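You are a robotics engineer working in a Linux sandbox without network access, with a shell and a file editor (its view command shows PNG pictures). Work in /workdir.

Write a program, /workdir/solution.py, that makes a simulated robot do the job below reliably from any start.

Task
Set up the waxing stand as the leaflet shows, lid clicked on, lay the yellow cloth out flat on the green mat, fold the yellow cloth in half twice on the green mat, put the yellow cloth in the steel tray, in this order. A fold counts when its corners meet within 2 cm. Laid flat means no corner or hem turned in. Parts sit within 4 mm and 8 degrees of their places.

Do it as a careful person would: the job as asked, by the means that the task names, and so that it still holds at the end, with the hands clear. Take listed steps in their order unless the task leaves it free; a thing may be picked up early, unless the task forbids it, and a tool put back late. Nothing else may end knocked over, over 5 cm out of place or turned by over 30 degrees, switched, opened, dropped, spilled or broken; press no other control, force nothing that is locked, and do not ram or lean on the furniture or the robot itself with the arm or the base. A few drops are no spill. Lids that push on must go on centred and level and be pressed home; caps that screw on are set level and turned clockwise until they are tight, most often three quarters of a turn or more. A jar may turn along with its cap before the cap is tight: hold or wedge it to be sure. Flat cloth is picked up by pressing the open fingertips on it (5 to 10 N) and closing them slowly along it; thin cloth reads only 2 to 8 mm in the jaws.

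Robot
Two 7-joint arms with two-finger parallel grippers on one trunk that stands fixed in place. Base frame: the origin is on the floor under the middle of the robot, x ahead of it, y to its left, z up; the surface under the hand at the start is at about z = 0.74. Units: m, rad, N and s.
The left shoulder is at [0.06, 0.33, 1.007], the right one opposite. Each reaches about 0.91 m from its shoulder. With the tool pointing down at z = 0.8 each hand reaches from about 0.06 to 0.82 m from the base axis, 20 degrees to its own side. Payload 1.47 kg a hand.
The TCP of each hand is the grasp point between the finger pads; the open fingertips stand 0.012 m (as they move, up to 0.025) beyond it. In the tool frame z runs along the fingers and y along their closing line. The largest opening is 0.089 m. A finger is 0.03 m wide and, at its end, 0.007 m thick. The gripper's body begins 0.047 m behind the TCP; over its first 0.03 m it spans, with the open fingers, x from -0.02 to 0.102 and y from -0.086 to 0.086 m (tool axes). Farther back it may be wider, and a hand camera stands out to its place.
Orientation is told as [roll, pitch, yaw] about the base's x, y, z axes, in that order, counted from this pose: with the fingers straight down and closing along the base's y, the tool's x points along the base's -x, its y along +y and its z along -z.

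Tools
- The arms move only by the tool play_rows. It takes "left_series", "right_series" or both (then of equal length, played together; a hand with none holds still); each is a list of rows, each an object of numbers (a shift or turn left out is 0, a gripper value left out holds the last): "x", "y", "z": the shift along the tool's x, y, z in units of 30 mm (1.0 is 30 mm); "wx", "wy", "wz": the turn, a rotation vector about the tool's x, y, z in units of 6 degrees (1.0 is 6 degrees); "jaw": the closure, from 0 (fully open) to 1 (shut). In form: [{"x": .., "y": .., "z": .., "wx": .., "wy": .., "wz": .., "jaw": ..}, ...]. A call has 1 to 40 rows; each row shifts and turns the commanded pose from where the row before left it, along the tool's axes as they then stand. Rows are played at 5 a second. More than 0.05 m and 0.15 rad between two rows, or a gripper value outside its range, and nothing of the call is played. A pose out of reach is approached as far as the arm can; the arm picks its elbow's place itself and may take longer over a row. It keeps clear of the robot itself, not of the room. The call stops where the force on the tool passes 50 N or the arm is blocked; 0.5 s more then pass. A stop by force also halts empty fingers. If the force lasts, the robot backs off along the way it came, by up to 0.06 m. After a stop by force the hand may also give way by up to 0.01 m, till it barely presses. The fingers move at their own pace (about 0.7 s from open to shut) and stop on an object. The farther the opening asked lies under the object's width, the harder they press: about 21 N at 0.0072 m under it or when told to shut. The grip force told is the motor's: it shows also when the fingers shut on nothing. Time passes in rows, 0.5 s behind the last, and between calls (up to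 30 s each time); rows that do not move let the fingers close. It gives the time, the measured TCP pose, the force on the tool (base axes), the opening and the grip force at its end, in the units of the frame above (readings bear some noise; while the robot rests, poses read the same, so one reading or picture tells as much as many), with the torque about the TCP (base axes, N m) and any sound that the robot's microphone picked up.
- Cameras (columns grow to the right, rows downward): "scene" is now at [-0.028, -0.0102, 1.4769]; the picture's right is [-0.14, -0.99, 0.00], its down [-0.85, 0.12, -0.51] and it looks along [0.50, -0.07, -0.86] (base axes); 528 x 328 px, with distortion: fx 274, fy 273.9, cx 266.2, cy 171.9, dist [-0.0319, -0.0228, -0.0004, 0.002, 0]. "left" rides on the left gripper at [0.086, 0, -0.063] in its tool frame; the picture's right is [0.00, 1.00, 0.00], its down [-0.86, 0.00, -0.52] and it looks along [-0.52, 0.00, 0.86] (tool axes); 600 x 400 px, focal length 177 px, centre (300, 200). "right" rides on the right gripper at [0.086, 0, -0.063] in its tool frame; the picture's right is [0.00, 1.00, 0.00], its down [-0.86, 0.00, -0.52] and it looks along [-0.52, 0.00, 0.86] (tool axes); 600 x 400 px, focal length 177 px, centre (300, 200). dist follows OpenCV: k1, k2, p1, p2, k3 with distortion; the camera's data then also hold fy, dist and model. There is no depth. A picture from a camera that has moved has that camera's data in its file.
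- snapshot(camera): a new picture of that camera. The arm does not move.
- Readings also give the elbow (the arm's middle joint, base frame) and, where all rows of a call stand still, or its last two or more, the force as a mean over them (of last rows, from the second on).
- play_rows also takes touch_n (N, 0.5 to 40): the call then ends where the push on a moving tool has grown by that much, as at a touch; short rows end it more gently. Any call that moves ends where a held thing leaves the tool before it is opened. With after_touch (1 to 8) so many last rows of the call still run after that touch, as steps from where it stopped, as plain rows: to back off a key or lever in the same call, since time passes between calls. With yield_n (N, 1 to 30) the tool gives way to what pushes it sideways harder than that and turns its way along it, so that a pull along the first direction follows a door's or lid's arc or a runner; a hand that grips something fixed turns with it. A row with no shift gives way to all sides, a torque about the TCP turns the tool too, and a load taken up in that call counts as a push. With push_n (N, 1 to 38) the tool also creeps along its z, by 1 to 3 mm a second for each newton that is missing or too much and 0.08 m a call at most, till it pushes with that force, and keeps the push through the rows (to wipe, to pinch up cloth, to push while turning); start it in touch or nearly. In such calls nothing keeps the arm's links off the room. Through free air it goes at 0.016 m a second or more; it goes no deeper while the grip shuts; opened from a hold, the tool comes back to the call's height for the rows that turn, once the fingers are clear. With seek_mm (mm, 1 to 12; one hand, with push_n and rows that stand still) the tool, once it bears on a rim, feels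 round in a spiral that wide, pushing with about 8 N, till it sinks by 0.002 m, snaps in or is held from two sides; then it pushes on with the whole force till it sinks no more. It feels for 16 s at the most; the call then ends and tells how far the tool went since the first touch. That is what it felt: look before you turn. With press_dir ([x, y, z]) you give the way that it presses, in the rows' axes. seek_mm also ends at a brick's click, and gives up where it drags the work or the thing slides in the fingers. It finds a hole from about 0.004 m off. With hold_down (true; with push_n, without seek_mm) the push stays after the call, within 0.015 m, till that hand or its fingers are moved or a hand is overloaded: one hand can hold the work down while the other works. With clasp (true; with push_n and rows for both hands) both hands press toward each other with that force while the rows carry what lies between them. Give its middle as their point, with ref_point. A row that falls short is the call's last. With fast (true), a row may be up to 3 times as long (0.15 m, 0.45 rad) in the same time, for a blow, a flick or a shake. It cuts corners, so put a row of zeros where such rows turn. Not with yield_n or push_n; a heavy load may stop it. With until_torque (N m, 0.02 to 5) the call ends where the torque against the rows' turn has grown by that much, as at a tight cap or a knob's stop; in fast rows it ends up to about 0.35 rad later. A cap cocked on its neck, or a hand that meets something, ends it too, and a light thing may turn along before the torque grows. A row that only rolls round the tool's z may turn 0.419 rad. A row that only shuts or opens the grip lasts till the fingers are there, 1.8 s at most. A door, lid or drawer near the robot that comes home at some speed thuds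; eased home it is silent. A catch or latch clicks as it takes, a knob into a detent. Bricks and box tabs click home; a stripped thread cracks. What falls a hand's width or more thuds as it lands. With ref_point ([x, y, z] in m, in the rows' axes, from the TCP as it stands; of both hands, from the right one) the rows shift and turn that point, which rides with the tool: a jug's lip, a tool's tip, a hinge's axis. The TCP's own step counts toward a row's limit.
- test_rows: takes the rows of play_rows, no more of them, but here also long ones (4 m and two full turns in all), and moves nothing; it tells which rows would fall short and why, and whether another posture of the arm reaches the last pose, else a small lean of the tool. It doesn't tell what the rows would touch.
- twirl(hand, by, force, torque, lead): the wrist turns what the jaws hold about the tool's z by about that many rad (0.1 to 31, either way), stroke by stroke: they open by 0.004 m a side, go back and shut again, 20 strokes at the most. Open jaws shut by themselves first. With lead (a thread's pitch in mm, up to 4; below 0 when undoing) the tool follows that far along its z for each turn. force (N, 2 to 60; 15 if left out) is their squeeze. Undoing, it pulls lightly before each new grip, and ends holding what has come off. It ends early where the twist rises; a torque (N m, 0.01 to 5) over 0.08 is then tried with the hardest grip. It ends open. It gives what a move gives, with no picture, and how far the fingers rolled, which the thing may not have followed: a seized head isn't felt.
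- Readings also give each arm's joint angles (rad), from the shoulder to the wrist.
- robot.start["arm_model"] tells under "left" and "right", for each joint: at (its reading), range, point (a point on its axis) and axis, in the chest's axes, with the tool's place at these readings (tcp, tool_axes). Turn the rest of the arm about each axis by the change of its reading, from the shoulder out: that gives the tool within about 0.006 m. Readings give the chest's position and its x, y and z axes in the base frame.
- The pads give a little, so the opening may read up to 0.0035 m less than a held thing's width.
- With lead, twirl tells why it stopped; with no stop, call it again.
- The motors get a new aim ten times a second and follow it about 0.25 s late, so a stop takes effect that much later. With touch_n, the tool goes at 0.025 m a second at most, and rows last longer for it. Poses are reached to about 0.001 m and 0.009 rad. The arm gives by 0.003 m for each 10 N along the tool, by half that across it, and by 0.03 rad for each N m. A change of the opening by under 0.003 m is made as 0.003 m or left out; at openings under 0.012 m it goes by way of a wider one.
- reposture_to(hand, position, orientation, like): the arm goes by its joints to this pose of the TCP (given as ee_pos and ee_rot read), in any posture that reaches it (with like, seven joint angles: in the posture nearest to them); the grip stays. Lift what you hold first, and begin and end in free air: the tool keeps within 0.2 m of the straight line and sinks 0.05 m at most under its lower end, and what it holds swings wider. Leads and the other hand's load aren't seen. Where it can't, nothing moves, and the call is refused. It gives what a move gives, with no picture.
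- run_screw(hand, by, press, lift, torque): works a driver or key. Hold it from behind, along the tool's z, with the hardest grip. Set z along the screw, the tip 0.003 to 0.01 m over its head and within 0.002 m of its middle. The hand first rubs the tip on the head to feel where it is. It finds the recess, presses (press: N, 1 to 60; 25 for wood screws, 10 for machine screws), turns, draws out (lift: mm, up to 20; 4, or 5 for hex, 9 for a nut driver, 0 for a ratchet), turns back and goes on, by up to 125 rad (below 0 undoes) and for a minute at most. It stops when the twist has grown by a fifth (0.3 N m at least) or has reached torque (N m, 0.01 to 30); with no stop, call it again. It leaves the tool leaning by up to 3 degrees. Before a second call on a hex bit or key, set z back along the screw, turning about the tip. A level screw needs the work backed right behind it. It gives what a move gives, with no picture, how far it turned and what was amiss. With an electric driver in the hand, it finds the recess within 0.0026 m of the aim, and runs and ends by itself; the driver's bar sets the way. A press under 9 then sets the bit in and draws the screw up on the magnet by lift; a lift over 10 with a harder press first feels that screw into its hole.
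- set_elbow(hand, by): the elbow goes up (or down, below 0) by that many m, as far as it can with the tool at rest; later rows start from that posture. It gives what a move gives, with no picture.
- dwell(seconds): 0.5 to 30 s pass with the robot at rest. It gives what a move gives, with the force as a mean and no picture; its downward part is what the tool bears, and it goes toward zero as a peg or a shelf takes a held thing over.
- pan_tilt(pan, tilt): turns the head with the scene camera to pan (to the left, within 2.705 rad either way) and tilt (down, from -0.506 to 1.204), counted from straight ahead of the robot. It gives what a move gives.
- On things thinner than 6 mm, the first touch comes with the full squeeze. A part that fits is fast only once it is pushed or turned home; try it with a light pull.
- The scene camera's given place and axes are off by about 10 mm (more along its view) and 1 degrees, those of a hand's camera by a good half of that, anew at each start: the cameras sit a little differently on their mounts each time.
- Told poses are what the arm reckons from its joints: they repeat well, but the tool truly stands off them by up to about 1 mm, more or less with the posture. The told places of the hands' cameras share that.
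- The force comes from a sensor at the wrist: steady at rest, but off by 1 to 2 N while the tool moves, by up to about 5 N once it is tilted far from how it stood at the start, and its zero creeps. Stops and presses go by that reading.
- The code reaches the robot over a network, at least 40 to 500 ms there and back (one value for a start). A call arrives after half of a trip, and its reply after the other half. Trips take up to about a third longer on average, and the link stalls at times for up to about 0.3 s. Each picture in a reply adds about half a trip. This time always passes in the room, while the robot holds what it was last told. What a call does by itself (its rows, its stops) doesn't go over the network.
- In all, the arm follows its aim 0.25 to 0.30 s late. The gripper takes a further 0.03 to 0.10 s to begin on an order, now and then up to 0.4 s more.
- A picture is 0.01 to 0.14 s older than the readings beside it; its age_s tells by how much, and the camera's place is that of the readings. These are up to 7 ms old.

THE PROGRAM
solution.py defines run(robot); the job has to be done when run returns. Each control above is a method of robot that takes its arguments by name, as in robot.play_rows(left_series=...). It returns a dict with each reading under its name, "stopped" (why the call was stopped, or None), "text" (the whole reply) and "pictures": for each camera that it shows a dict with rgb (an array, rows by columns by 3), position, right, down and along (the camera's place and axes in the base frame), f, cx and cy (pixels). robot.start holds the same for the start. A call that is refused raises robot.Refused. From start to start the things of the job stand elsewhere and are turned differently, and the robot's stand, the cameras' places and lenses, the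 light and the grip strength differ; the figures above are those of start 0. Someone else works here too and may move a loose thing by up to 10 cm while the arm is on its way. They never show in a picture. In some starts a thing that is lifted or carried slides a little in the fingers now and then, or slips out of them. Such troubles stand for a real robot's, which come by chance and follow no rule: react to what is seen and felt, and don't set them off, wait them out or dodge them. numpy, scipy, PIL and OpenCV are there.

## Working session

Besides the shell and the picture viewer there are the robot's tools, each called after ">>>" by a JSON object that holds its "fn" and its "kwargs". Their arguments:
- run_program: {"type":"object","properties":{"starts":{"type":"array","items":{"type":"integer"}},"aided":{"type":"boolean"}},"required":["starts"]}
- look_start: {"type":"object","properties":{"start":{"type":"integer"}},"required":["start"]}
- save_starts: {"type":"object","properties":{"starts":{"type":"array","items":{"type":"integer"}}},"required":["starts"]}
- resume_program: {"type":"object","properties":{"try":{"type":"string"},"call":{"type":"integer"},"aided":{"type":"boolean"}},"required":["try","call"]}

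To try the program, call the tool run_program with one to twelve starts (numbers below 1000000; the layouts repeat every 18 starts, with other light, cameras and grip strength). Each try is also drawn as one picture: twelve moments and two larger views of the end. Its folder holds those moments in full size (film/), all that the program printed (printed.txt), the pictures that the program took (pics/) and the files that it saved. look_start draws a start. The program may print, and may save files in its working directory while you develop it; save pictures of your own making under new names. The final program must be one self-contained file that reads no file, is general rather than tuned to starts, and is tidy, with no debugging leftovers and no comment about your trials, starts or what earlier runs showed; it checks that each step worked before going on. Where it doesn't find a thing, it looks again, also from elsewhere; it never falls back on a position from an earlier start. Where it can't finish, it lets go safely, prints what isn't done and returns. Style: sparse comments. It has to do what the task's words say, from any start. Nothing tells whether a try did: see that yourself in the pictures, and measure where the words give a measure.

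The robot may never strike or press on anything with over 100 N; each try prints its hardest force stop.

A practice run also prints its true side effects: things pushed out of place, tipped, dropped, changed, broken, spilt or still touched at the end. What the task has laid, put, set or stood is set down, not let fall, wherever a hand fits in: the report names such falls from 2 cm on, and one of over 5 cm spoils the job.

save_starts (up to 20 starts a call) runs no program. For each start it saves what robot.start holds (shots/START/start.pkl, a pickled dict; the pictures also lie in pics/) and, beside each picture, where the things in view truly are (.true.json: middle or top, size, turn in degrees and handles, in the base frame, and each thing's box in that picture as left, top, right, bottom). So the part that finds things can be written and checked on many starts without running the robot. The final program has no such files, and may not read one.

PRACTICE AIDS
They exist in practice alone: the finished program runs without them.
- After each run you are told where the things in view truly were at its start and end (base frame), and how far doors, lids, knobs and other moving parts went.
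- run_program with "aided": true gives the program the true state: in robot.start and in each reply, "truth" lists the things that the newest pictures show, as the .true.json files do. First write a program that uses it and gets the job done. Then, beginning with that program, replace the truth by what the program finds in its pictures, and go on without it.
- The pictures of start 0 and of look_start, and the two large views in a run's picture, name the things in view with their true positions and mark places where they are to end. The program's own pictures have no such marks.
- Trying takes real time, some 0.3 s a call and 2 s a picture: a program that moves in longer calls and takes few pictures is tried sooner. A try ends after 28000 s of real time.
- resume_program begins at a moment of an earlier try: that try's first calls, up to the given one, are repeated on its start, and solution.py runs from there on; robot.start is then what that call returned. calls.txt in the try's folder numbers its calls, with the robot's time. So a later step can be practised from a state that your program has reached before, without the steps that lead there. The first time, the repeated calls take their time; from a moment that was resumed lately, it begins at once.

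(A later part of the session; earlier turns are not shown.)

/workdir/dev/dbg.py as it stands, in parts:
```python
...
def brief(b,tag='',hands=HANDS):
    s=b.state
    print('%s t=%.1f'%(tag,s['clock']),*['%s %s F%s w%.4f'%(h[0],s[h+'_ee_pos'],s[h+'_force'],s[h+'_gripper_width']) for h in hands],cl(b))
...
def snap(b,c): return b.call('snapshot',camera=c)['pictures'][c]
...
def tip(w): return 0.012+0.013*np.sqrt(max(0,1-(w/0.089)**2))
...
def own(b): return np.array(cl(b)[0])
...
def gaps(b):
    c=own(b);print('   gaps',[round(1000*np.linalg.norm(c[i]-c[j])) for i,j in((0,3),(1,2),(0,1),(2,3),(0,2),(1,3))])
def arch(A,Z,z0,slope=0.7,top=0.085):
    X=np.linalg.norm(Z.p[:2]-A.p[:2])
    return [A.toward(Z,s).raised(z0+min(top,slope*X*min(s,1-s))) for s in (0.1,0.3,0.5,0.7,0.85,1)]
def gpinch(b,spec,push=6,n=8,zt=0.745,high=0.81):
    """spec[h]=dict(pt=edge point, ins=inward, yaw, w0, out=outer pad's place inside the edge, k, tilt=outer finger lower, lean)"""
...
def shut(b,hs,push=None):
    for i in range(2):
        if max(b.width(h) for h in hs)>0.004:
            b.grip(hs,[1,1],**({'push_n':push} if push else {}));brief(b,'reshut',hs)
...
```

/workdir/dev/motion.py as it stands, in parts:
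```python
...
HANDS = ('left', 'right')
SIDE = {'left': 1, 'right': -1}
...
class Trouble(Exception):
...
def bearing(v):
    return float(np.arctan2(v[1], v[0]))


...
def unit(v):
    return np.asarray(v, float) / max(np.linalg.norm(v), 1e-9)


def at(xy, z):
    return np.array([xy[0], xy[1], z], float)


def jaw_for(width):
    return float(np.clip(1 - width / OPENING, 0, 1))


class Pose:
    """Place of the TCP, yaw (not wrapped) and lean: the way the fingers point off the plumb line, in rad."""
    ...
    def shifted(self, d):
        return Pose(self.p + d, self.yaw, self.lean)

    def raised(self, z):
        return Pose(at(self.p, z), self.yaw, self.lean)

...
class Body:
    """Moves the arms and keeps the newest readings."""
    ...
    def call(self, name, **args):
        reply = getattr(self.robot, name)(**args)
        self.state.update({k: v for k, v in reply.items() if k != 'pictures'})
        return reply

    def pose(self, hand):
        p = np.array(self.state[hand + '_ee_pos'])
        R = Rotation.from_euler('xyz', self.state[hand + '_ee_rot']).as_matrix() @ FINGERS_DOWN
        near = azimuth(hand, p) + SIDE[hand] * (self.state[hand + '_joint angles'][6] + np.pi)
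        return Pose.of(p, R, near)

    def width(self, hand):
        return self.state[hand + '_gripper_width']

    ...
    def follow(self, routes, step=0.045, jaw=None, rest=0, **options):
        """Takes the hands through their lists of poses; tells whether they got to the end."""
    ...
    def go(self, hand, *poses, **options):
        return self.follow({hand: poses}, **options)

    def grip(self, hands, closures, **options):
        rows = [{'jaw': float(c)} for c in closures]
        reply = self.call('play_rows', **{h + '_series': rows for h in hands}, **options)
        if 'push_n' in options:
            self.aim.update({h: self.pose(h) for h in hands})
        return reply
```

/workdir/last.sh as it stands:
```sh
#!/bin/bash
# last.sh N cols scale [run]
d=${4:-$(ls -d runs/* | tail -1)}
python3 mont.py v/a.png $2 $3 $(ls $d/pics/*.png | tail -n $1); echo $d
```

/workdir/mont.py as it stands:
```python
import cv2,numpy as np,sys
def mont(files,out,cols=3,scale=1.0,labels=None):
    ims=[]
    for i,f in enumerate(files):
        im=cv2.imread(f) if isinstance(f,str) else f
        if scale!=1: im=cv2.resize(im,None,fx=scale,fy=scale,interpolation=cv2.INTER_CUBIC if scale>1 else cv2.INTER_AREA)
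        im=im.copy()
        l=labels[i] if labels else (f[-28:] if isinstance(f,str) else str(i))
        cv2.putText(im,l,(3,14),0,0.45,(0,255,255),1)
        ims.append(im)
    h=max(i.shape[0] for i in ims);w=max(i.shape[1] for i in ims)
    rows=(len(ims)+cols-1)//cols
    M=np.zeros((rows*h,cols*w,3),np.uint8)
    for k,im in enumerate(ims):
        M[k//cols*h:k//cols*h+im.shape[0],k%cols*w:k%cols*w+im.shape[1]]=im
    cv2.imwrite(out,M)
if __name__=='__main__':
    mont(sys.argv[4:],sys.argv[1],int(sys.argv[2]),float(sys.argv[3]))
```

```bash
cd /workdir; tail -22 runs/020_start0/calls.txt | tr '\n' ';'; cat dev/motion.py dev/dbg.py > solution.py; cat >> solution.py <<'EOF'
def run(robot):
    b=Body(robot);t=time.time()
    c=own(b)[:,:2]
    u=unit(c[0]+c[3]-c[1]-c[2]);v=np.array([-u[1],u[0]])   # u to the right, v far
    P=c[1];P2=c[0];Q=c[1]+0.153*v;Q2=c[0]+0.153*v
    dP=unit(u+v);dP2=unit(-u+v)
    b.follow({'left':[Pose(at(P,0.86),bearing(v)+0.785)],'right':[Pose([0.45,-0.2,0.95],-np.pi)]})
    gpinch(b,{'left':dict(pt=P,ins=dP,yaw=bearing(v)+0.785,w0=0.05,out=-0.008,k=1.0,tilt=0.0)},push=6,zt=0.743);shut(b,['left'],6)
    A=b.aim['left']
    b.go('left',Pose(A.p+[0,0,0.015],A.yaw,[0.25,-0.45]),step=0.02);brief(b);gaps(b)
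    snap(b,'right')
    gpinch(b,{'right':dict(pt=Q-0.016*v,ins=u,yaw=bearing(v)-np.pi,w0=0.05,out=-0.012,k=1.0,tilt=0.0)},push=6,zt=0.743,high=0.83);shut(b,['right'],6)
    snap(b,'right');snap(b,'left')
    A={h:b.aim[h] for h in HANDS}
    if min(b.width(h) for h in HANDS)<0.001: return
    Z={'left':Pose(at(P2+0.042*dP2,0.778),bearing(v)-0.785,[0,-0.35]),'right':Pose(at(Q2-0.016*v-0.038*u,0.778),bearing(v)-np.pi,[0,0.3])}
    for h in HANDS: Z[h].p[:2]-=Z[h].lean*0.024
    W={h:arch(A[h],Z[h],0.78) for h in HANDS}
    for i in range(5): W['right'][i].lean=np.array([0,0.3*min(1,(i+1)/2)])
    ok=b.follow({h:W[h][:3] for h in HANDS},step=0.025);brief(b,ok);snap(b,'scene')
    ok=b.follow({h:W[h][3:] for h in HANDS},step=0.025);brief(b,ok);gaps(b);snap(b,'scene');snap(b,'right');snap(b,'left')
    b.grip(HANDS,[jaw_for(0.02)]);brief(b)
    out={'left':-dP2,'right':u}
    ok=b.follow({h:[Z[h].shifted(at(0.045*out[h],0)),Z[h].shifted(at(0.045*out[h],0.05))] for h in HANDS},step=0.012);brief(b,ok);gaps(b)
    b.follow({'left':[Pose([0.36,-0.1,0.9],0.0)],'right':[Pose([0.5,-0.42,0.95],-2.0)]});snap(b,'left');snap(b,'scene');brief(b)
    print(time.time()-t)
EOF
```

```text
94 148.4 s play_rows;95 148.5 s snapshot;96 153.0 s play_rows;97 154.2 s play_rows;98 156.3 s play_rows;99 159.0 s play_rows;100 159.1 s snapshot;101 159.3 s snapshot;102 163.0 s play_rows;103 164.3 s play_rows;104 166.7 s play_rows;105 166.8 s snapshot;106 167.0 s snapshot;107 168.2 s play_rows;108 170.2 s play_rows;109 171.6 s play_rows;110 177.5 s play_rows;111 177.7 s snapshot;112 177.8 s snapshot;113 179.2 s play_rows;114 179.3 s snapshot;115 179.6 s snapshot;
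```

>>> {"fn": "resume_program", "kwargs": {"try": "runs/020_start0", "call": 106, "aided": true}}

```text
start 0: the program ran to its end; ended at 202 s after 24 calls; force stops 0; side effects: none; picture: runs/022_start0/film.png
truly, at the start (base frame, m): wax pot middle [0.537, 0.386, 0.769], turned -16.0 degrees; felt dauber middle [0.383, 0.382, 0.777], turned -5.0 degrees; billet rest middle [0.43, 0.245, 0.767], turned 23.0 degrees; billet rest middle [0.6, 0.287, 0.767], turned -104.0 degrees; sample billet middle [0.55, 0.465, 0.752], turned 175.0 degrees; pot lid middle [0.51, 0.237, 0.748], turned -161.0 degrees; yellow cloth middle [0.429, -0.445, 0.763], its own corners [[0.423, -0.402, 0.745], [0.339, -0.497, 0.774], [0.42, -0.467, 0.774], [0.565, -0.412, 0.741]], 28% lying open; green mat top [0.435, -0.055, 0.743], turned -90.0 degrees; wax tray top [0.403, -0.431, 0.744], turned -117.0 degrees; steel tray middle [0.403, -0.431, 0.752], turned -117.0 degrees; leaflet middle [0.789, 0.153, 0.873], turned -90.0 degrees
truly, at the end (base frame, m): wax pot middle [0.537, 0.386, 0.769], turned -16.0 degrees; felt dauber middle [0.383, 0.382, 0.777], turned -5.0 degrees; billet rest middle [0.43, 0.245, 0.767], turned 23.0 degrees; billet rest middle [0.6, 0.287, 0.767], turned -104.0 degrees; sample billet middle [0.55, 0.465, 0.752], turned 175.0 degrees; pot lid middle [0.51, 0.237, 0.748], turned -161.0 degrees; yellow cloth middle [0.344, -0.149, 0.75], its own corners [[0.264, -0.204, 0.748], [0.285, -0.191, 0.758], [0.29, -0.235, 0.744], [0.278, -0.196, 0.746]], 27% lying open; green mat top [0.435, -0.055, 0.743], turned -90.0 degrees; wax tray top [0.397, -0.435, 0.744], turned -118.0 degrees; steel tray middle [0.397, -0.435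, 0.752], turned -118.0 degrees
0.6, 0.5, 6.5] w0.0504 ([[0.265, -0.204, 0.751], [0.276, 0.089, 0.743], [0.289, 0.077, 0.745], [0.273, -0.193, 0.747]], 0.51, 0.767)
pinched t=177.4 l [0.3031, 0.0579, 0.7691] F[-2.6, 2.9, 13.2] w0.0023 ([[0.265, -0.204, 0.751], [0.303, 0.061, 0.743], [0.303, 0.058, 0.766], [0.274, -0.193, 0.747]], 0.48, 0.766)
 t=180.6 l [0.3028, 0.0581, 0.7829] F[-0.6, -0.1, -0.1] w0.0023 r [0.4502, -0.1996, 0.9493] F[0.7, -0.1, 0.2] w0.0195 ([[0.265, -0.204, 0.751], [0.309, 0.049, 0.757], [0.303, 0.057, 0.78], [0.275, -0.193, 0.748]], 0.48, 0.78)
   gaps [15, 25, 257, 254, 265, 245]
pressed t=185.3 r [0.412, 0.0706, 0.7672] F[-1.2, -1.2, 5.8] w0.0504 ([[0.265, -0.203, 0.751], [0.309, 0.049, 0.757], [0.303, 0.057, 0.78], [0.276, -0.192, 0.747]], 0.48, 0.78)
pinched t=188.0 r [0.4113, 0.0488, 0.7693] F[0.1, 3.0, 5.4] w0.0067 ([[0.265, -0.203, 0.751], [0.309, 0.049, 0.757], [0.304, 0.057, 0.78], [0.279, -0.191, 0.747]], 0.47, 0.78)
reshut t=189.0 r [0.4114, 0.0489, 0.7693] F[-0.1, 2.8, 5.9] w0.0067 ([[0.265, -0.203, 0.751], [0.309, 0.049, 0.757], [0.303, 0.057, 0.78], [0.279, -0.191, 0.747]], 0.47, 0.78)
reshut t=190.1 r [0.4114, 0.0489, 0.7693] F[-0.3, 2.9, 5.8] w0.0067 ([[0.265, -0.203, 0.751], [0.309, 0.049, 0.757], [0.303, 0.057, 0.78], [0.279, -0.191, 0.747]], 0.47, 0.78)
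False t=192.8 l [0.3001, -0.0542, 0.8582] F[0.5, 0.0, 0.3] w0.0023 r [0.4065, -0.069, 0.8556] F[0.1, 0.0, -0.2] w0.0023 ([[0.265, -0.204, 0.751], [0.306, -0.062, 0.832], [0.3, -0.055, 0.855], [0.279, -0.191, 0.747]], 0.28, 0.859)
True t=195.1 l [0.2984, -0.1669, 0.7791] F[2.2, 1.1, 0.5] w0.0023 r [0.4031, -0.18, 0.78] F[-2.0, -1.1, 0.3] w0.0023 ([[0.264, -0.204, 0.748], [0.303, -0.176, 0.754], [0.296, -0.166, 0.775], [0.28, -0.195, 0.745]], 0.22, 0.784)
   gaps [19, 24, 48, 45, 57, 31]
 t=196.7 l [0.2968, -0.1677, 0.7798] F[0.2, 0.3, 0.0] w0.0204 r [0.4042, -0.1799, 0.781] F[0.4, -0.3, 0.2] w0.0204 ([[0.264, -0.204, 0.747], [0.308, -0.171, 0.752], [0.296, -0.18, 0.783], [0.28, -0.195, 0.746]], 0.23, 0.784)
True t=199.2 l [0.2635, -0.1972, 0.827] F[0.2, 0.2, 0.1] w0.0204 r [0.4019, -0.2244, 0.829] F[0.4, -0.1, 0.0] w0.0204 ([[0.264, -0.204, 0.748], [0.285, -0.191, 0.758], [0.29, -0.235, 0.744], [0.278, -0.196, 0.746]], 0.27, 0.781)
   gaps [16, 46, 27, 41, 41, 15]
 t=201.9 l [0.36, -0.0993, 0.9] F[0.0, -0.3, 0.0] w0.0204 r [0.5004, -0.4202, 0.9507] F[0.3, -0.2, 0.0] w0.0204 ([[0.264, -0.204, 0.748], [0.285, -0.191, 0.758], [0.29, -0.235, 0.744], [0.278, -0.196, 0.746]], 0.27, 0.781)
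99.82615399360657
```

```bash
cd /workdir; cut -c1-300 $(ls -d runs/* | tail -1)/printed.txt; ./last.sh 9 3 1
```

```text
pressed t=174.7 l [0.2873, 0.0752, 0.7669] F[-0.6, 0.5, 6.5] w0.0504 ([[0.265, -0.204, 0.751], [0.276, 0.089, 0.743], [0.289, 0.077, 0.745], [0.273, -0.193, 0.747]], 0.51, 0.767)
pinched t=177.4 l [0.3031, 0.0579, 0.7691] F[-2.6, 2.9, 13.2] w0.0023 ([[0.265, -0.204, 0.751], [0.303, 0.061, 0.743], [0.303, 0.058, 0.766], [0.274, -0.193, 0.747]], 0.48, 0.766)
 t=180.6 l [0.3028, 0.0581, 0.7829] F[-0.6, -0.1, -0.1] w0.0023 r [0.4502, -0.1996, 0.9493] F[0.7, -0.1, 0.2] w0.0195 ([[0.265, -0.204, 0.751], [0.309, 0.049, 0.757], [0.303, 0.057, 0.78], [0.275, -0.193, 0.748]], 0.48, 0.78)
   gaps [15, 25, 257, 254, 265, 245]
pressed t=185.3 r [0.412, 0.0706, 0.7672] F[-1.2, -1.2, 5.8] w0.0504 ([[0.265, -0.203, 0.751], [0.309, 0.049, 0.757], [0.303, 0.057, 0.78], [0.276, -0.192, 0.747]], 0.48, 0.78)
pinched t=188.0 r [0.4113, 0.0488, 0.7693] F[0.1, 3.0, 5.4] w0.0067 ([[0.265, -0.203, 0.751], [0.309, 0.049, 0.757], [0.304, 0.057, 0.78], [0.279, -0.191, 0.747]], 0.47, 0.78)
reshut t=189.0 r [0.4114, 0.0489, 0.7693] F[-0.1, 2.8, 5.9] w0.0067 ([[0.265, -0.203, 0.751], [0.309, 0.049, 0.757], [0.303, 0.057, 0.78], [0.279, -0.191, 0.747]], 0.47, 0.78)
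reshut t=190.1 r [0.4114, 0.0489, 0.7693] F[-0.3, 2.9, 5.8] w0.0067 ([[0.265, -0.203, 0.751], [0.309, 0.049, 0.757], [0.303, 0.057, 0.78], [0.279, -0.191, 0.747]], 0.47, 0.78)
False t=192.8 l [0.3001, -0.0542, 0.8582] F[0.5, 0.0, 0.3] w0.0023 r [0.4065, -0.069, 0.8556] F[0.1, 0.0, -0.2] w0.0023 ([[0.265, -0.204, 0.751], [0.306, -0.062, 0.832], [0.3, -0.055, 0.855], [0.279, -0.191, 0.747]], 0.28, 0.859)
True t=195.1 l [0.2984, -0.1669, 0.7791] F[2.2, 1.1, 0.5] w0.0023 r [0.4031, -0.18, 0.78] F[-2.0, -1.1, 0.3] w0.0023 ([[0.264, -0.204, 0.748], [0.303, -0.176, 0.754], [0.296, -0.166, 0.775], [0.28, -0.195, 0.745]], 0.22, 0.784)
   gaps [19, 24, 48, 45, 57, 31]
 t=196.7 l [0.2968, -0.1677, 0.7798] F[0.2, 0.3, 0.0] w0.0204 r [0.4042, -0.1799, 0.781] F[0.4, -0.3, 0.2] w0.0204 ([[0.264, -0.204, 0.747], [0.308, -0.171, 0.752], [0.296, -0.18, 0.783], [0.28, -0.195, 0.746]], 0.23, 0.784)
True t=199.2 l [0.2635, -0.1972, 0.827] F[0.2, 0.2, 0.1] w0.0204 r [0.4019, -0.2244, 0.829] F[0.4, -0.1, 0.0] w0.0204 ([[0.264, -0.204, 0.748], [0.285, -0.191, 0.758], [0.29, -0.235, 0.744], [0.278, -0.196, 0.746]], 0.27, 0.781)
   gaps [16, 46, 27, 41, 41, 15]
 t=201.9 l [0.36, -0.0993, 0.9] F[0.0, -0.3, 0.0] w0.0204 r [0.5004, -0.4202, 0.9507] F[0.3, -0.2, 0.0] w0.0204 ([[0.264, -0.204, 0.748], [0.285, -0.191, 0.758], [0.29, -0.235, 0.744], [0.278, -0.196, 0.746]], 0.27, 0.781)
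99.82615399360657
runs/022_start0
```

View /workdir/v/a.png

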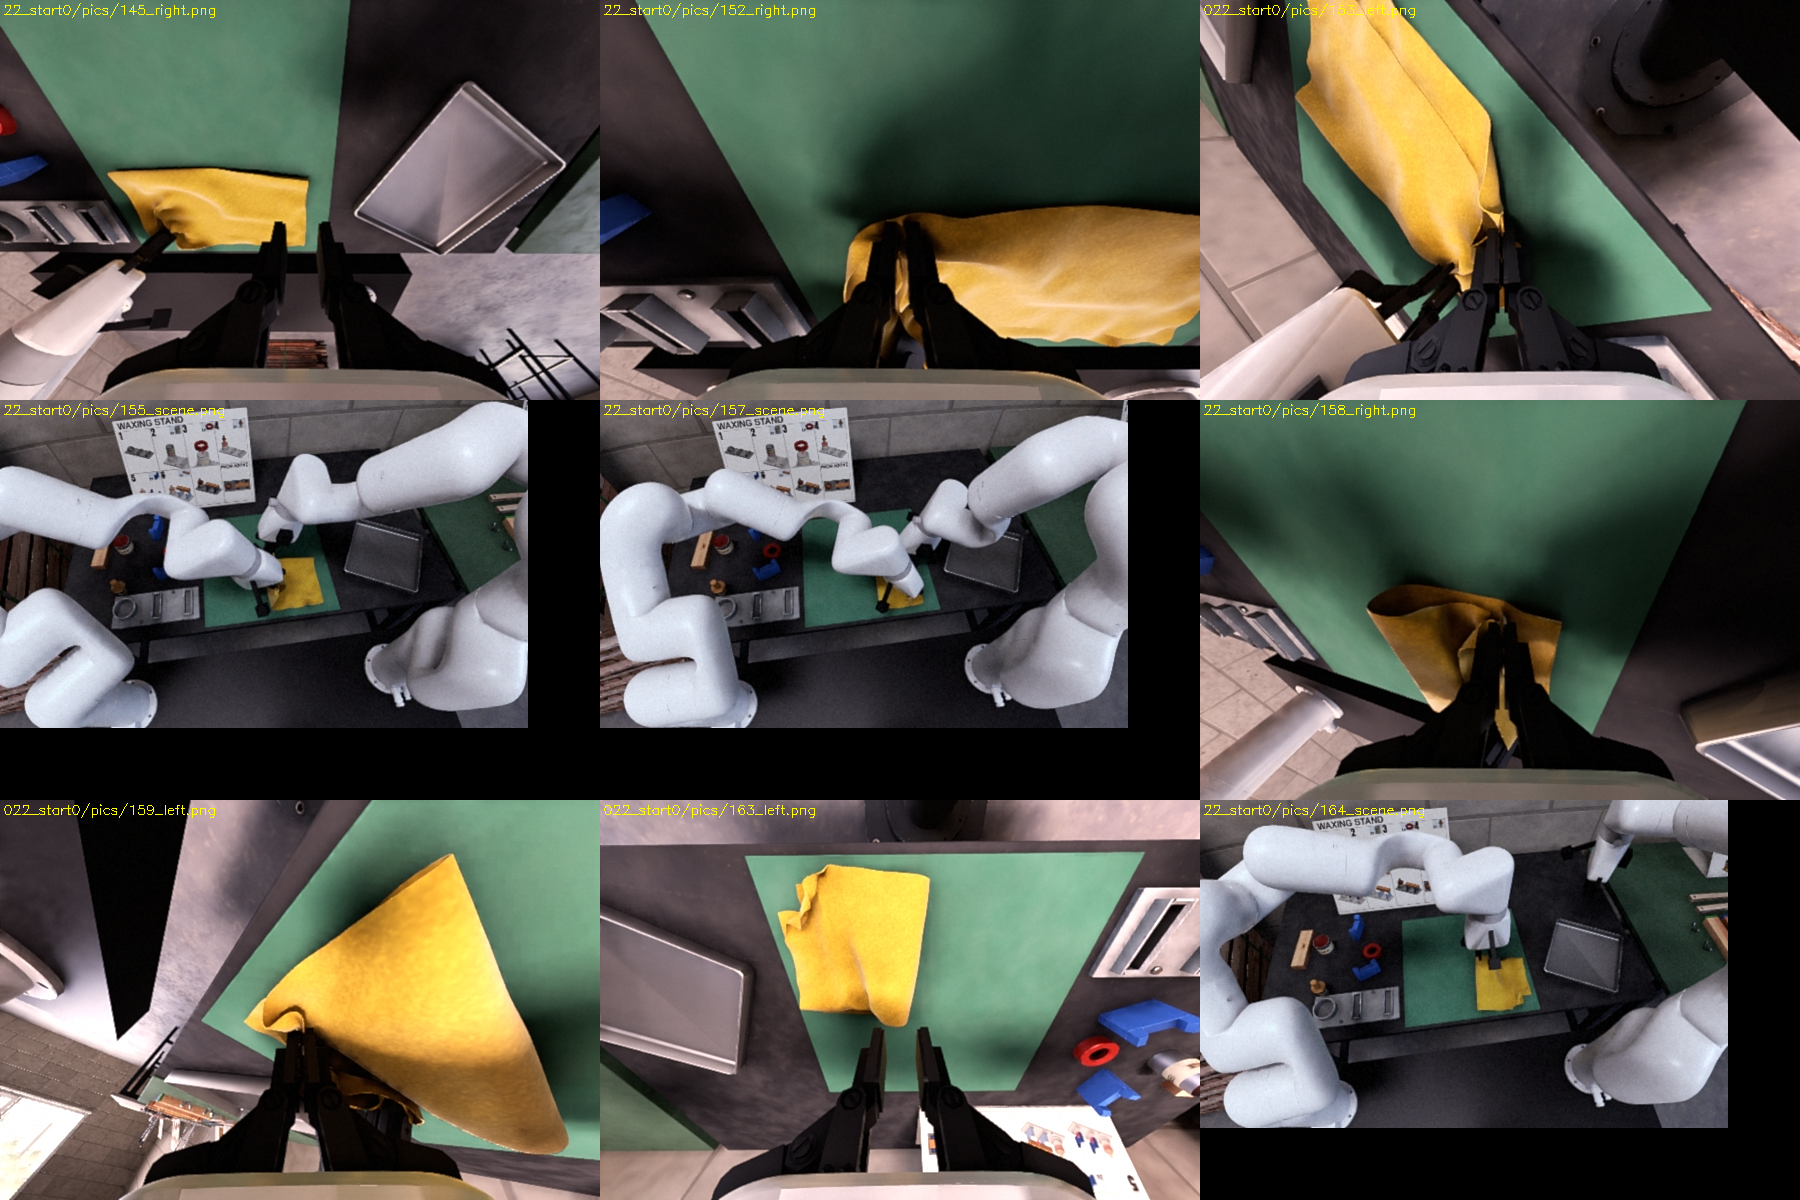

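```bash
cd /workdir; cat dev/motion.py dev/dbg.py > solution.py; cat >> solution.py <<'EOF'
def run(robot):
    b=Body(robot);t=time.time()
    c=own(b)[:,:2];print(c)
    u=unit(c[2]+c[3]-c[0]-c[1]);v=np.array([-u[1],u[0]])   # u far, v left
    M={'left':(c[1]+c[2])/2-0.013*v,'right':(c[0]+c[3])/2+0.013*v}
    Y={h:bearing(u)+1.571*SIDE[h] for h in HANDS}
    b.follow({h:[Pose([0.42,-0.05+0.18*SIDE[h],0.95],0.8*SIDE[h]),Pose(at(M[h],0.85),Y[h])] for h in HANDS})
    w0=0.05
    gpinch(b,{h:dict(pt=M[h]-0.003*u,ins=u,yaw=Y[h],w0=w0,out=-w0/2,k=0.5) for h in HANDS},push=6,zt=0.743);shut(b,HANDS,6)
    snap(b,'left');snap(b,'right')
    if min(b.width(h) for h in HANDS)<0.001: return
    A={h:b.aim[h] for h in HANDS}
    H=0.768+0.14
    b.follow({h:[A[h].raised(H)] for h in HANDS},step=0.02);brief(b);gaps(b);snap(b,'scene')
    xs=0.255
    b.follow({h:[Pose([xs-0.015,A[h].p[1],H],Y[h])] for h in HANDS},step=0.02,rest=3);brief(b);gaps(b);snap(b,'left')
    Z={h:Pose([xs+0.15,A[h].p[1],0.774],Y[h]) for h in HANDS}
    b.follow({h:[Pose([xs+0.02,A[h].p[1],H-0.03],Y[h]),Z[h]] for h in HANDS},step=0.02);brief(b);gaps(b);snap(b,'left')
    b.grip(HANDS,[jaw_for(0.02)]);brief(b)
    b.follow({h:[Z[h].shifted([0.04,0,0]),Z[h].shifted([0.04,0,0.05])] for h in HANDS},step=0.012);brief(b);gaps(b)
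    b.follow({'left':[Pose([0.38,0.0,0.95],0.1)],'right':[Pose([0.42,-0.35,0.98],-0.3)]})
    snap(b,'left')
    print(time.time()-t)
EOF
cat > pr.sh <<'EOF'
#!/bin/bash
cut -c1-${1:-300} $(ls -d runs/* | tail -1)/printed.txt
EOF
chmod +x pr.sh
```

```text
(no output)
```

>>> {"fn": "resume_program", "kwargs": {"try": "runs/014_start0", "call": 95, "aided": true}}

```text
start 0: the program ran to its end; ended at 175 s after 16 calls; force stops 0; side effects: none; picture: runs/023_start0/film.png
truly, at the start (base frame, m): wax pot middle [0.537, 0.386, 0.769], turned -16.0 degrees; felt dauber middle [0.383, 0.382, 0.777], turned -5.0 degrees; billet rest middle [0.43, 0.245, 0.767], turned 23.0 degrees; billet rest middle [0.6, 0.287, 0.767], turned -104.0 degrees; sample billet middle [0.55, 0.465, 0.752], turned 175.0 degrees; pot lid middle [0.51, 0.237, 0.748], turned -161.0 degrees; yellow cloth middle [0.429, -0.445, 0.763], its own corners [[0.423, -0.402, 0.745], [0.339, -0.497, 0.774], [0.42, -0.467, 0.774], [0.565, -0.412, 0.741]], 28% lying open; green mat top [0.435, -0.055, 0.743], turned -90.0 degrees; wax tray top [0.403, -0.431, 0.744], turned -117.0 degrees; steel tray middle [0.403, -0.431, 0.752], turned -117.0 degrees; leaflet middle [0.789, 0.153, 0.873], turned -90.0 degrees
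truly, at the end (base frame, m): wax pot middle [0.537, 0.386, 0.769], turned -16.0 degrees; felt dauber middle [0.383, 0.382, 0.777], turned -5.0 degrees; billet rest middle [0.43, 0.245, 0.767], turned 23.0 degrees; billet rest middle [0.6, 0.287, 0.767], turned -104.0 degrees; sample billet middle [0.55, 0.465, 0.752], turned 175.0 degrees; pot lid middle [0.51, 0.237, 0.748], turned -161.0 degrees; yellow cloth middle [0.336, -0.046, 0.749], its own corners [[0.266, -0.199, 0.75], [0.287, 0.099, 0.754], [0.298, 0.111, 0.744], [0.283, -0.199, 0.744]], 44% lying open; green mat top [0.435, -0.055, 0.743], turned -90.0 degrees; wax tray top [0.397, -0.435, 0.744], turned -118.0 degrees; steel tray middle [0.397, -0.435, 0.752], turned -118.0 degrees; leaflet middle [0.789, 0.153, 0.873], turned -90.0 degrees
[[ 0.268 -0.204]
 [ 0.276  0.089]
 [ 0.565  0.117]
 [ 0.571 -0.186]]
pressed t=155.2 l [0.4187, 0.0887, 0.7669] F[-0.6, 0.9, 4.7] w0.0500 r [0.4167, -0.182, 0.7666] F[0.0, -1.3, 5.9] w0.0500 ([[0.268, -0.204, 0.749], [0.276, 0.089, 0.744], [0.565, 0.117, 0.747], [0.571, -0.186, 0.758]], 0.94, 0.761)
pinched t=158.4 l [0.4191, 0.088, 0.7688] F[-0.5, -0.6, 5.4] w0.0021 r [0.4165, -0.1818, 0.7686] F[0.5, 0.1, 5.9] w0.0021 ([[0.277, -0.204, 0.747], [0.292, 0.093, 0.744], [0.562, 0.118, 0.748], [0.554, -0.194, 0.759]], 0.91, 0.76)
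 t=161.2 l [0.4188, 0.0888, 0.9047] F[-0.1, -0.2, -0.3] w0.0021 r [0.4156, -0.1816, 0.9065] F[0.2, -0.3, 0.0] w0.0021 ([[0.385, -0.197, 0.747], [0.386, 0.094, 0.753], [0.464, 0.11, 0.744], [0.45, -0.197, 0.755]], 0.27, 0.894)
   gaps [65, 80, 291, 308, 317, 298]
 t=164.5 l [0.2405, 0.0881, 0.9056] F[0.3, 0.0, -0.2] w0.0021 r [0.2389, -0.1815, 0.9068] F[0.4, -0.4, 0.1] w0.0021 ([[0.26, -0.198, 0.744], [0.273, 0.095, 0.759], [0.287, 0.111, 0.745], [0.284, -0.196, 0.755]], 0.2, 0.895)
   gaps [26, 25, 294, 307, 310, 291]
 t=167.8 l [0.4049, 0.0889, 0.7703] F[-0.5, -0.1, 0.5] w0.0021 r [0.4032, -0.1824, 0.771] F[0.0, -0.4, 0.5] w0.0021 ([[0.266, -0.199, 0.751], [0.287, 0.098, 0.754], [0.298, 0.111, 0.744], [0.283, -0.199, 0.744]], 0.42, 0.767)
   gaps [18, 20, 298, 310, 312, 297]
 t=169.4 l [0.4048, 0.0891, 0.7703] F[0.1, -0.2, -0.1] w0.0199 r [0.4031, -0.1824, 0.7712] F[0.3, -0.4, 0.2] w0.0199 ([[0.266, -0.199, 0.75], [0.287, 0.098, 0.754], [0.298, 0.111, 0.744], [0.283, -0.199, 0.744]], 0.43, 0.767)
 t=171.9 l [0.4446, 0.0894, 0.8207] F[0.2, -0.1, -0.2] w0.0199 r [0.4434, -0.1818, 0.8213] F[0.3, 0.1, -0.1] w0.0199 ([[0.266, -0.199, 0.75], [0.287, 0.099, 0.754], [0.298, 0.111, 0.744], [0.283, -0.199, 0.744]], 0.44, 0.767)
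   gaps [18, 19, 299, 310, 312, 298]
69.61747813224792
```

```bash
cd /workdir; ./last.sh 6 3 1
```

```text
runs/023_start0
```

View /workdir/v/a.png

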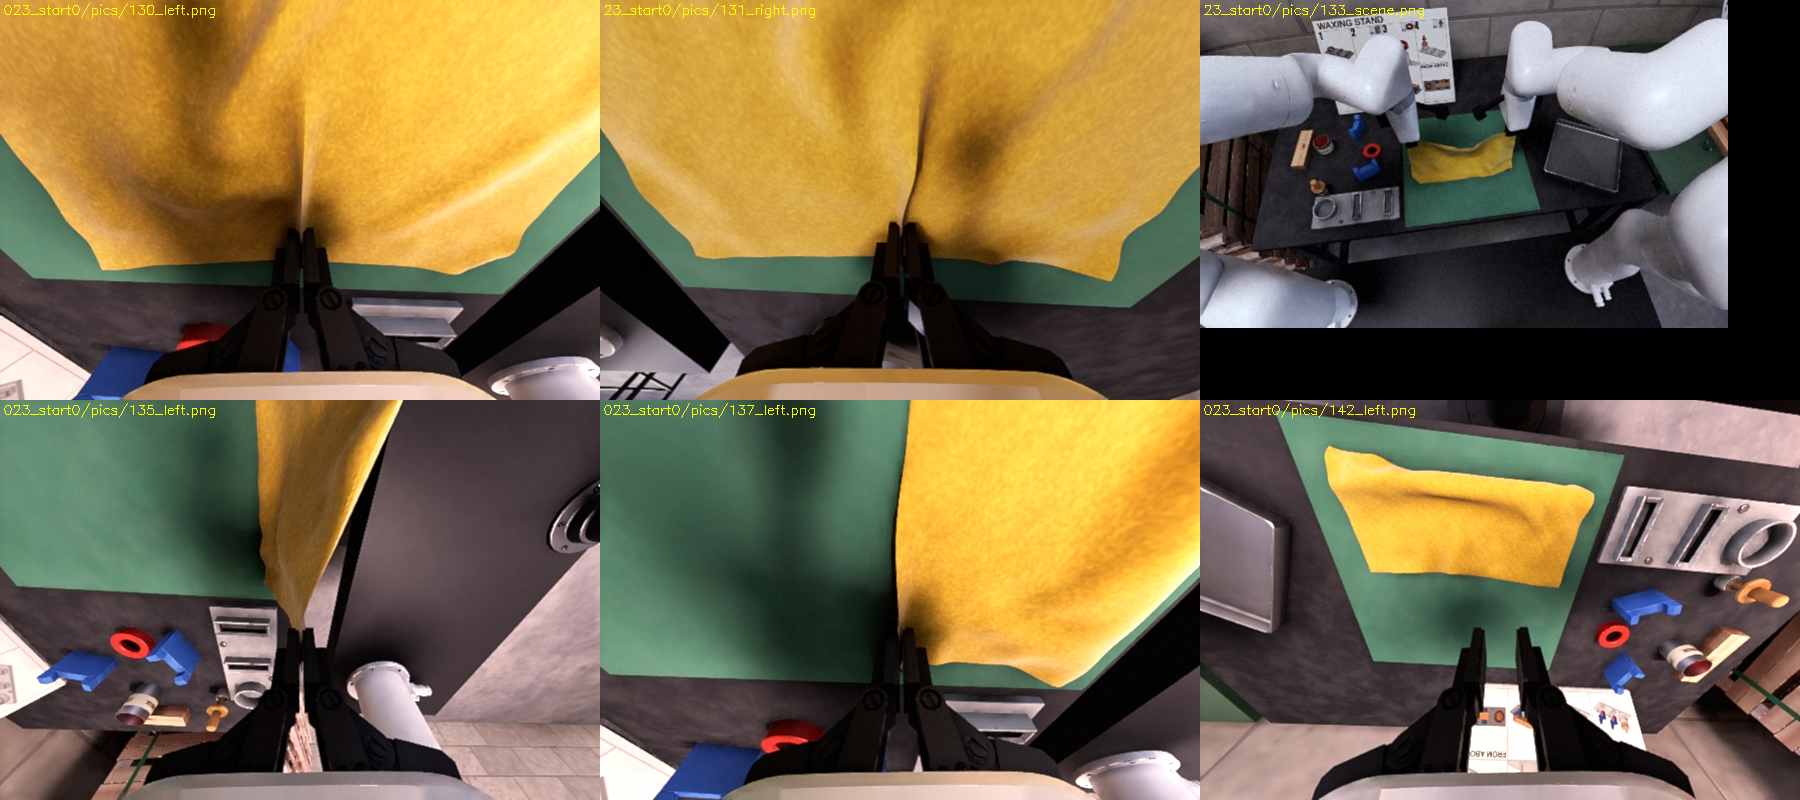

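```bash
cd /workdir; python3 - <<'EOF'
s=open('solution.py').read()
s=s.replace("H=0.768+0.14","H=0.768+0.165").replace("xs=0.255","xs=0.24").replace("Pose([xs+0.15,","Pose([xs+0.18,").replace("Pose([xs+0.02,A[h].p[1],H-0.03]","Pose([xs+0.02,A[h].p[1],H-0.035]")
open('solution.py','w').write(s)
EOF
```

```text
(no output)
```

>>> {"fn": "resume_program", "kwargs": {"try": "runs/014_start0", "call": 95, "aided": true}}

```text
start 0: the program ran to its end; ended at 176 s after 16 calls; force stops 0; side effects: none; picture: runs/024_start0/film.png
truly, at the start (base frame, m): wax pot middle [0.537, 0.386, 0.769], turned -16.0 degrees; felt dauber middle [0.383, 0.382, 0.777], turned -5.0 degrees; billet rest middle [0.43, 0.245, 0.767], turned 23.0 degrees; billet rest middle [0.6, 0.287, 0.767], turned -104.0 degrees; sample billet middle [0.55, 0.465, 0.752], turned 175.0 degrees; pot lid middle [0.51, 0.237, 0.748], turned -161.0 degrees; yellow cloth middle [0.429, -0.445, 0.763], its own corners [[0.423, -0.402, 0.745], [0.339, -0.497, 0.774], [0.42, -0.467, 0.774], [0.565, -0.412, 0.741]], 28% lying open; green mat top [0.435, -0.055, 0.743], turned -90.0 degrees; wax tray top [0.403, -0.431, 0.744], turned -117.0 degrees; steel tray middle [0.403, -0.431, 0.752], turned -117.0 degrees; leaflet middle [0.789, 0.153, 0.873], turned -90.0 degrees
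truly, at the end (base frame, m): wax pot middle [0.537, 0.386, 0.769], turned -16.0 degrees; felt dauber middle [0.383, 0.382, 0.777], turned -5.0 degrees; billet rest middle [0.43, 0.245, 0.767], turned 23.0 degrees; billet rest middle [0.6, 0.287, 0.767], turned -104.0 degrees; sample billet middle [0.55, 0.465, 0.752], turned 175.0 degrees; pot lid middle [0.51, 0.237, 0.748], turned -161.0 degrees; yellow cloth middle [0.347, -0.047, 0.745], its own corners [[0.277, -0.201, 0.753], [0.291, 0.093, 0.746], [0.279, 0.115, 0.747], [0.287, -0.186, 0.743]], 50% lying open; green mat top [0.435, -0.055, 0.743], turned -90.0 degrees; wax tray top [0.397, -0.435, 0.744], turned -118.0 degrees; steel tray middle [0.397, -0.435, 0.752], turned -118.0 degrees; leaflet middle [0.789, 0.153, 0.873], turned -90.0 degrees
[[ 0.268 -0.204]
 [ 0.276  0.089]
 [ 0.565  0.117]
 [ 0.571 -0.186]]
pressed t=155.2 l [0.4187, 0.0887, 0.7669] F[-0.6, 0.9, 4.7] w0.0500 r [0.4167, -0.182, 0.7666] F[0.0, -1.3, 5.9] w0.0500 ([[0.268, -0.204, 0.749], [0.276, 0.089, 0.744], [0.565, 0.117, 0.747], [0.571, -0.186, 0.758]], 0.94, 0.761)
pinched t=158.4 l [0.4191, 0.088, 0.7688] F[-0.5, -0.6, 5.4] w0.0021 r [0.4165, -0.1818, 0.7686] F[0.5, 0.1, 5.9] w0.0021 ([[0.277, -0.204, 0.747], [0.292, 0.093, 0.744], [0.562, 0.118, 0.748], [0.554, -0.194, 0.759]], 0.91, 0.76)
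 t=161.5 l [0.4191, 0.0892, 0.9291] F[0.2, 0.0, -0.2] w0.0021 r [0.4155, -0.1816, 0.9315] F[0.7, 0.0, 0.0] w0.0021 ([[0.394, -0.2, 0.768], [0.412, 0.092, 0.774], [0.419, 0.109, 0.759], [0.427, -0.193, 0.769]], 0.1, 0.919)
   gaps [34, 24, 293, 302, 310, 285]
 t=165.0 l [0.2247, 0.0873, 0.9333] F[0.2, -0.2, 0.0] w0.0021 r [0.2244, -0.1805, 0.932] F[0.4, -0.1, 0.2] w0.0021 ([[0.201, -0.198, 0.769], [0.207, 0.092, 0.779], [0.215, 0.111, 0.765], [0.239, -0.188, 0.769]], 0.11, 0.921)
   gaps [39, 25, 290, 300, 309, 282]
 t=168.6 l [0.4196, 0.0884, 0.7736] F[-0.1, -0.1, -0.2] w0.0021 r [0.4185, -0.1816, 0.7718] F[0.4, -0.2, 0.0] w0.0021 ([[0.278, -0.201, 0.753], [0.292, 0.093, 0.747], [0.279, 0.115, 0.748], [0.287, -0.186, 0.743]], 0.48, 0.761)
   gaps [20, 26, 294, 301, 316, 279]
 t=170.2 l [0.4194, 0.0883, 0.7737] F[0.2, -0.1, 0.1] w0.0199 r [0.4185, -0.1818, 0.7718] F[0.4, -0.3, -0.1] w0.0199 ([[0.277, -0.201, 0.753], [0.291, 0.093, 0.746], [0.279, 0.115, 0.747], [0.287, -0.186, 0.743]], 0.49, 0.758)
 t=172.7 l [0.4595, 0.0881, 0.8232] F[0.0, -0.2, 0.0] w0.0199 r [0.4585, -0.1814, 0.8217] F[0.7, -0.4, 0.1] w0.0199 ([[0.277, -0.201, 0.753], [0.291, 0.093, 0.746], [0.279, 0.115, 0.747], [0.287, -0.186, 0.743]], 0.5, 0.753)
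   gaps [21, 25, 294, 301, 316, 279]
65.59289050102234
```

```bash
cd /workdir; ./last.sh 3 3 1
```

```text
runs/024_start0
```

View /workdir/v/a.png

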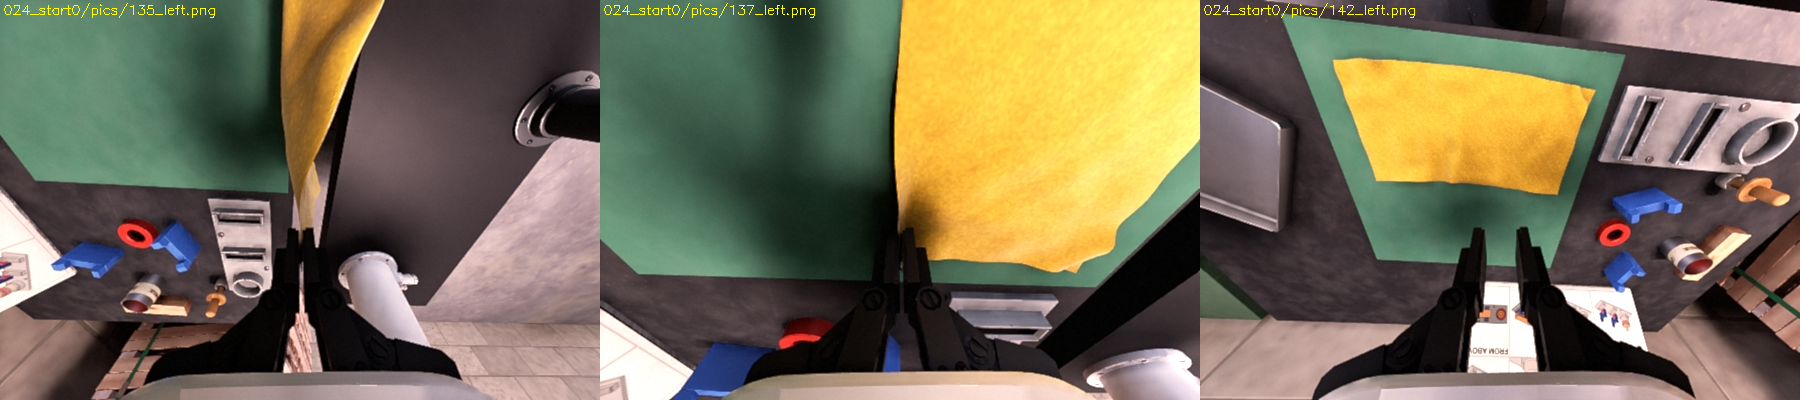

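```bash
cd /workdir; tail -3 runs/024_start0/calls.txt; cat >> dev/dbg.py <<'EOF'
def dpinch(b,h,pt,ins,yaw,s=0.022,drag=0.012,gap=0.005,push=6,lean=(0,0),zt=0.743,n=7,high=0.82):
    """pt: where the low corner of the finger goes on the edge"""
    w0=s+drag+gap;j0=jaw_for(w0);L=np.array(lean,float);t=np.linalg.norm(L)
    xy=pt+(s-w0/2)*ins
    if t>0: xy=xy-unit(L)*(tip(w0)*np.sin(t)-0.015*np.cos(t))
    P=Pose(at(xy,zt+0.006+tip(w0)*np.cos(t)+0.015*np.sin(t)),yaw,L)
    ok=b.go(h,P.raised(high),P,jaw=j0)
    if not ok: brief(b,'SHORT');raise Trouble('short')
    R=P.R.T;down=list(map(float,R@[0,0,-1]))
    def row(d,j):
        d=R@at(d,0)/0.03
        return dict(x=float(d[0]),y=float(d[1]),z=float(d[2]),jaw=float(j))
    b.call('play_rows',**{h+'_series':[dict(jaw=j0)]*7},push_n=push,press_dir=down);b.aim[h]=b.pose(h)
    rows=[row(drag/3*ins,j0)]*3 if drag else []
    rows+=[row(w0/2/n*ins,j) for j in np.linspace(j0,1,n+1)[1:]]+[dict(jaw=1.)]*2
    b.call('play_rows',**{h+'_series':rows},push_n=push,press_dir=down);b.aim[h]=b.pose(h)
    brief(b,'pinched',[h])
    if b.width(h)>0.004: b.grip([h],[1,1]);brief(b,'reshut',[h])
EOF
cat dev/motion.py dev/dbg.py > solution.py; cat >> solution.py <<'EOF'
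def run(robot):
    b=Body(robot);t=time.time()
    c=own(b)[:,:2]
    N=c.mean(0)+[0,0];F=np.array([0.432,-0.047])
    ex,ey=np.array([1.,0]),np.array([0,1.])
    b.follow({'left':[Pose([0.3,0.0,0.88],1.571,[0,-0.3])],'right':[Pose([0.42,-0.22,0.9],-1.571,[0,0.3])]})
    dpinch(b,'left',N,ex,1.571,lean=[0,-0.3]);snap(b,'left')
    dpinch(b,'right',F,-ex,-1.571,s=0.028,drag=0,gap=0.012,lean=[0,0.3]);snap(b,'right')
    if min(b.width(h) for h in HANDS)<0.001: return
    A={h:b.aim[h] for h in HANDS}
    H=0.935
    def to(dy,z): return {h:[Pose([A[h].p[0],A[h].p[1]+dy,z],A[h].yaw,A[h].lean)] for h in HANDS}
    b.follow(to(0,0.81),step=0.02);snap(b,'left')
    b.follow(to(0,H),step=0.02);brief(b);gaps(b);snap(b,'scene')
    b.follow(to(-0.10,H),step=0.02,rest=3);brief(b);gaps(b);snap(b,'left')
    b.follow(to(-0.07,H-0.035),step=0.02)
    b.follow(to(0.085,0.779),step=0.02);brief(b);gaps(b);snap(b,'left')
    b.grip(HANDS,[jaw_for(0.02)]);brief(b)
    o={'left':-ex,'right':ex}
    b.follow({h:[b.aim[h].shifted(at(0.035*o[h],0)),b.aim[h].shifted(at(0.035*o[h],0.05))] for h in HANDS},step=0.012);brief(b);gaps(b)
    b.follow({'left':[Pose([0.36,-0.03,0.88],0.1)],'right':[Pose([0.42,-0.35,0.98],-0.3)]})
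    snap(b,'left')
    print(time.time()-t)
EOF
```

```text
109 172.7 s play_rows
110 175.9 s play_rows
111 176.0 s snapshot
```

>>> {"fn": "resume_program", "kwargs": {"try": "runs/024_start0", "call": 111, "aided": true}}

```text
start 0: the program crashed; ended at 189 s after 6 calls; force stops 1, the hardest at 50 N; side effects: wax cloth is still touched; picture: runs/025_start0/film.png
truly, at the start (base frame, m): wax pot middle [0.537, 0.386, 0.769], turned -16.0 degrees; felt dauber middle [0.383, 0.382, 0.777], turned -5.0 degrees; billet rest middle [0.43, 0.245, 0.767], turned 23.0 degrees; billet rest middle [0.6, 0.287, 0.767], turned -104.0 degrees; sample billet middle [0.55, 0.465, 0.752], turned 175.0 degrees; pot lid middle [0.51, 0.237, 0.748], turned -161.0 degrees; yellow cloth middle [0.429, -0.445, 0.763], its own corners [[0.423, -0.402, 0.745], [0.339, -0.497, 0.774], [0.42, -0.467, 0.774], [0.565, -0.412, 0.741]], 28% lying open; green mat top [0.435, -0.055, 0.743], turned -90.0 degrees; wax tray top [0.403, -0.431, 0.744], turned -117.0 degrees; steel tray middle [0.403, -0.431, 0.752], turned -117.0 degrees; leaflet middle [0.789, 0.153, 0.873], turned -90.0 degrees
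truly, at the end (base frame, m): felt dauber middle [0.383, 0.382, 0.777], turned -5.0 degrees; sample billet middle [0.55, 0.465, 0.752], turned 175.0 degrees; yellow cloth middle [0.353, -0.046, 0.747], its own corners [[0.275, -0.19, 0.755], [0.292, 0.086, 0.745], [0.276, 0.106, 0.744], [0.289, -0.181, 0.743]], 44% lying open; green mat top [0.435, -0.055, 0.743], turned -90.0 degrees; wax tray top [0.397, -0.435, 0.744], turned -118.0 degrees; steel tray middle [0.397, -0.435, 0.752], turned -118.0 degrees; leaflet middle [0.789, 0.153, 0.873], turned -90.0 degrees
pinched t=186.3 l [0.3161, -0.0534, 0.7721] F[-3.4, 0.3, 5.7] w0.0032 ([[0.276, -0.191, 0.757], [0.292, 0.086, 0.745], [0.276, 0.107, 0.744], [0.289, -0.181, 0.743]], 0.44, 0.763)
   >> play_rows ['stops so far: 1, the hardest at 50 N', 'stopped in row 6 (right hand): the force on the tool passed its limit at 50 N (the readings are from after the stop) (hand on the other arm); the commanded pose is now the measured one']
SHORT t=188.5 l [0.315, -0.0514, 0.7724] F[-0.1, -0.2, 0.4] w0.0032 r [0.4324, -0.0422, 0.7995] F[-0.2, -0.1, -0.1] w0.0399 ([[0.275, -0.19, 0.755], [0.292, 0.086, 0.745], [0.276, 0.106, 0.744], [0.289, -0.181, 0.743]], 0.44, 0.764)
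Traceback (most recent call last):
  File "solution.py", line 310, in run
    dpinch(b,'right',F,-ex,-1.571,s=0.028,drag=0,gap=0.012,lean=[0,0.3]);snap(b,'right')
    ~~~~~~^^^^^^^^^^^^^^^^^^^^^^^^^^^^^^^^^^^^^^^^^^^^^^^^^^^^^^^^^^^^^^
  File "solution.py", line 292, in dpinch
    if not ok: brief(b,'SHORT');raise Trouble('short')
                                ^^^^^^^^^^^^^^^^^^^^^^
<run_path>.Trouble: short
```

```bash
cd /workdir; ./last.sh 7 3 1
```

```text
runs/025_start0
```

View /workdir/v/a.png

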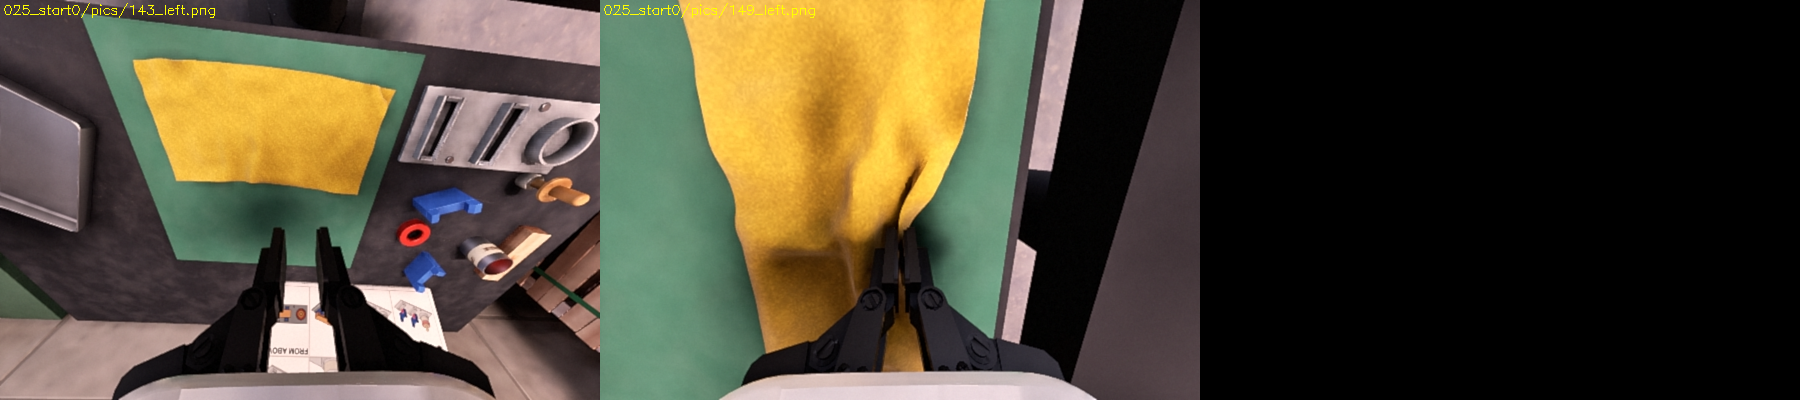

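```bash
cd /workdir; cat dev/motion.py dev/dbg.py > solution.py; cat >> solution.py <<'EOF'
def run(robot):
    b=Body(robot)
    # right camera looks along +y, level
    b.follow({'left':[Pose([0.48,0.13,0.92],0)],'right':[Pose([0.48,-0.2,1.05],-1.571+0.0,[0,0.0])]})
    b.go('right',Pose([0.48,-0.1,1.05],-4.712+3.1416,[0,0.0]))
    b.go('right',Pose([0.48,-0.15,1.08],-3.14,[0,0.0]),Pose([0.48,-0.1,1.02],-4.712,[0,1.0]));brief(b)
    for yaw,j in ((0,0),(0,1),(1.571,1),(1.571,0.45),(1.571,0)):
        b.go('left',Pose([0.48,0.13,0.92],yaw),jaw=j,rest=4);brief(b);snap(b,'right')
EOF
```

```text
(no output)
```

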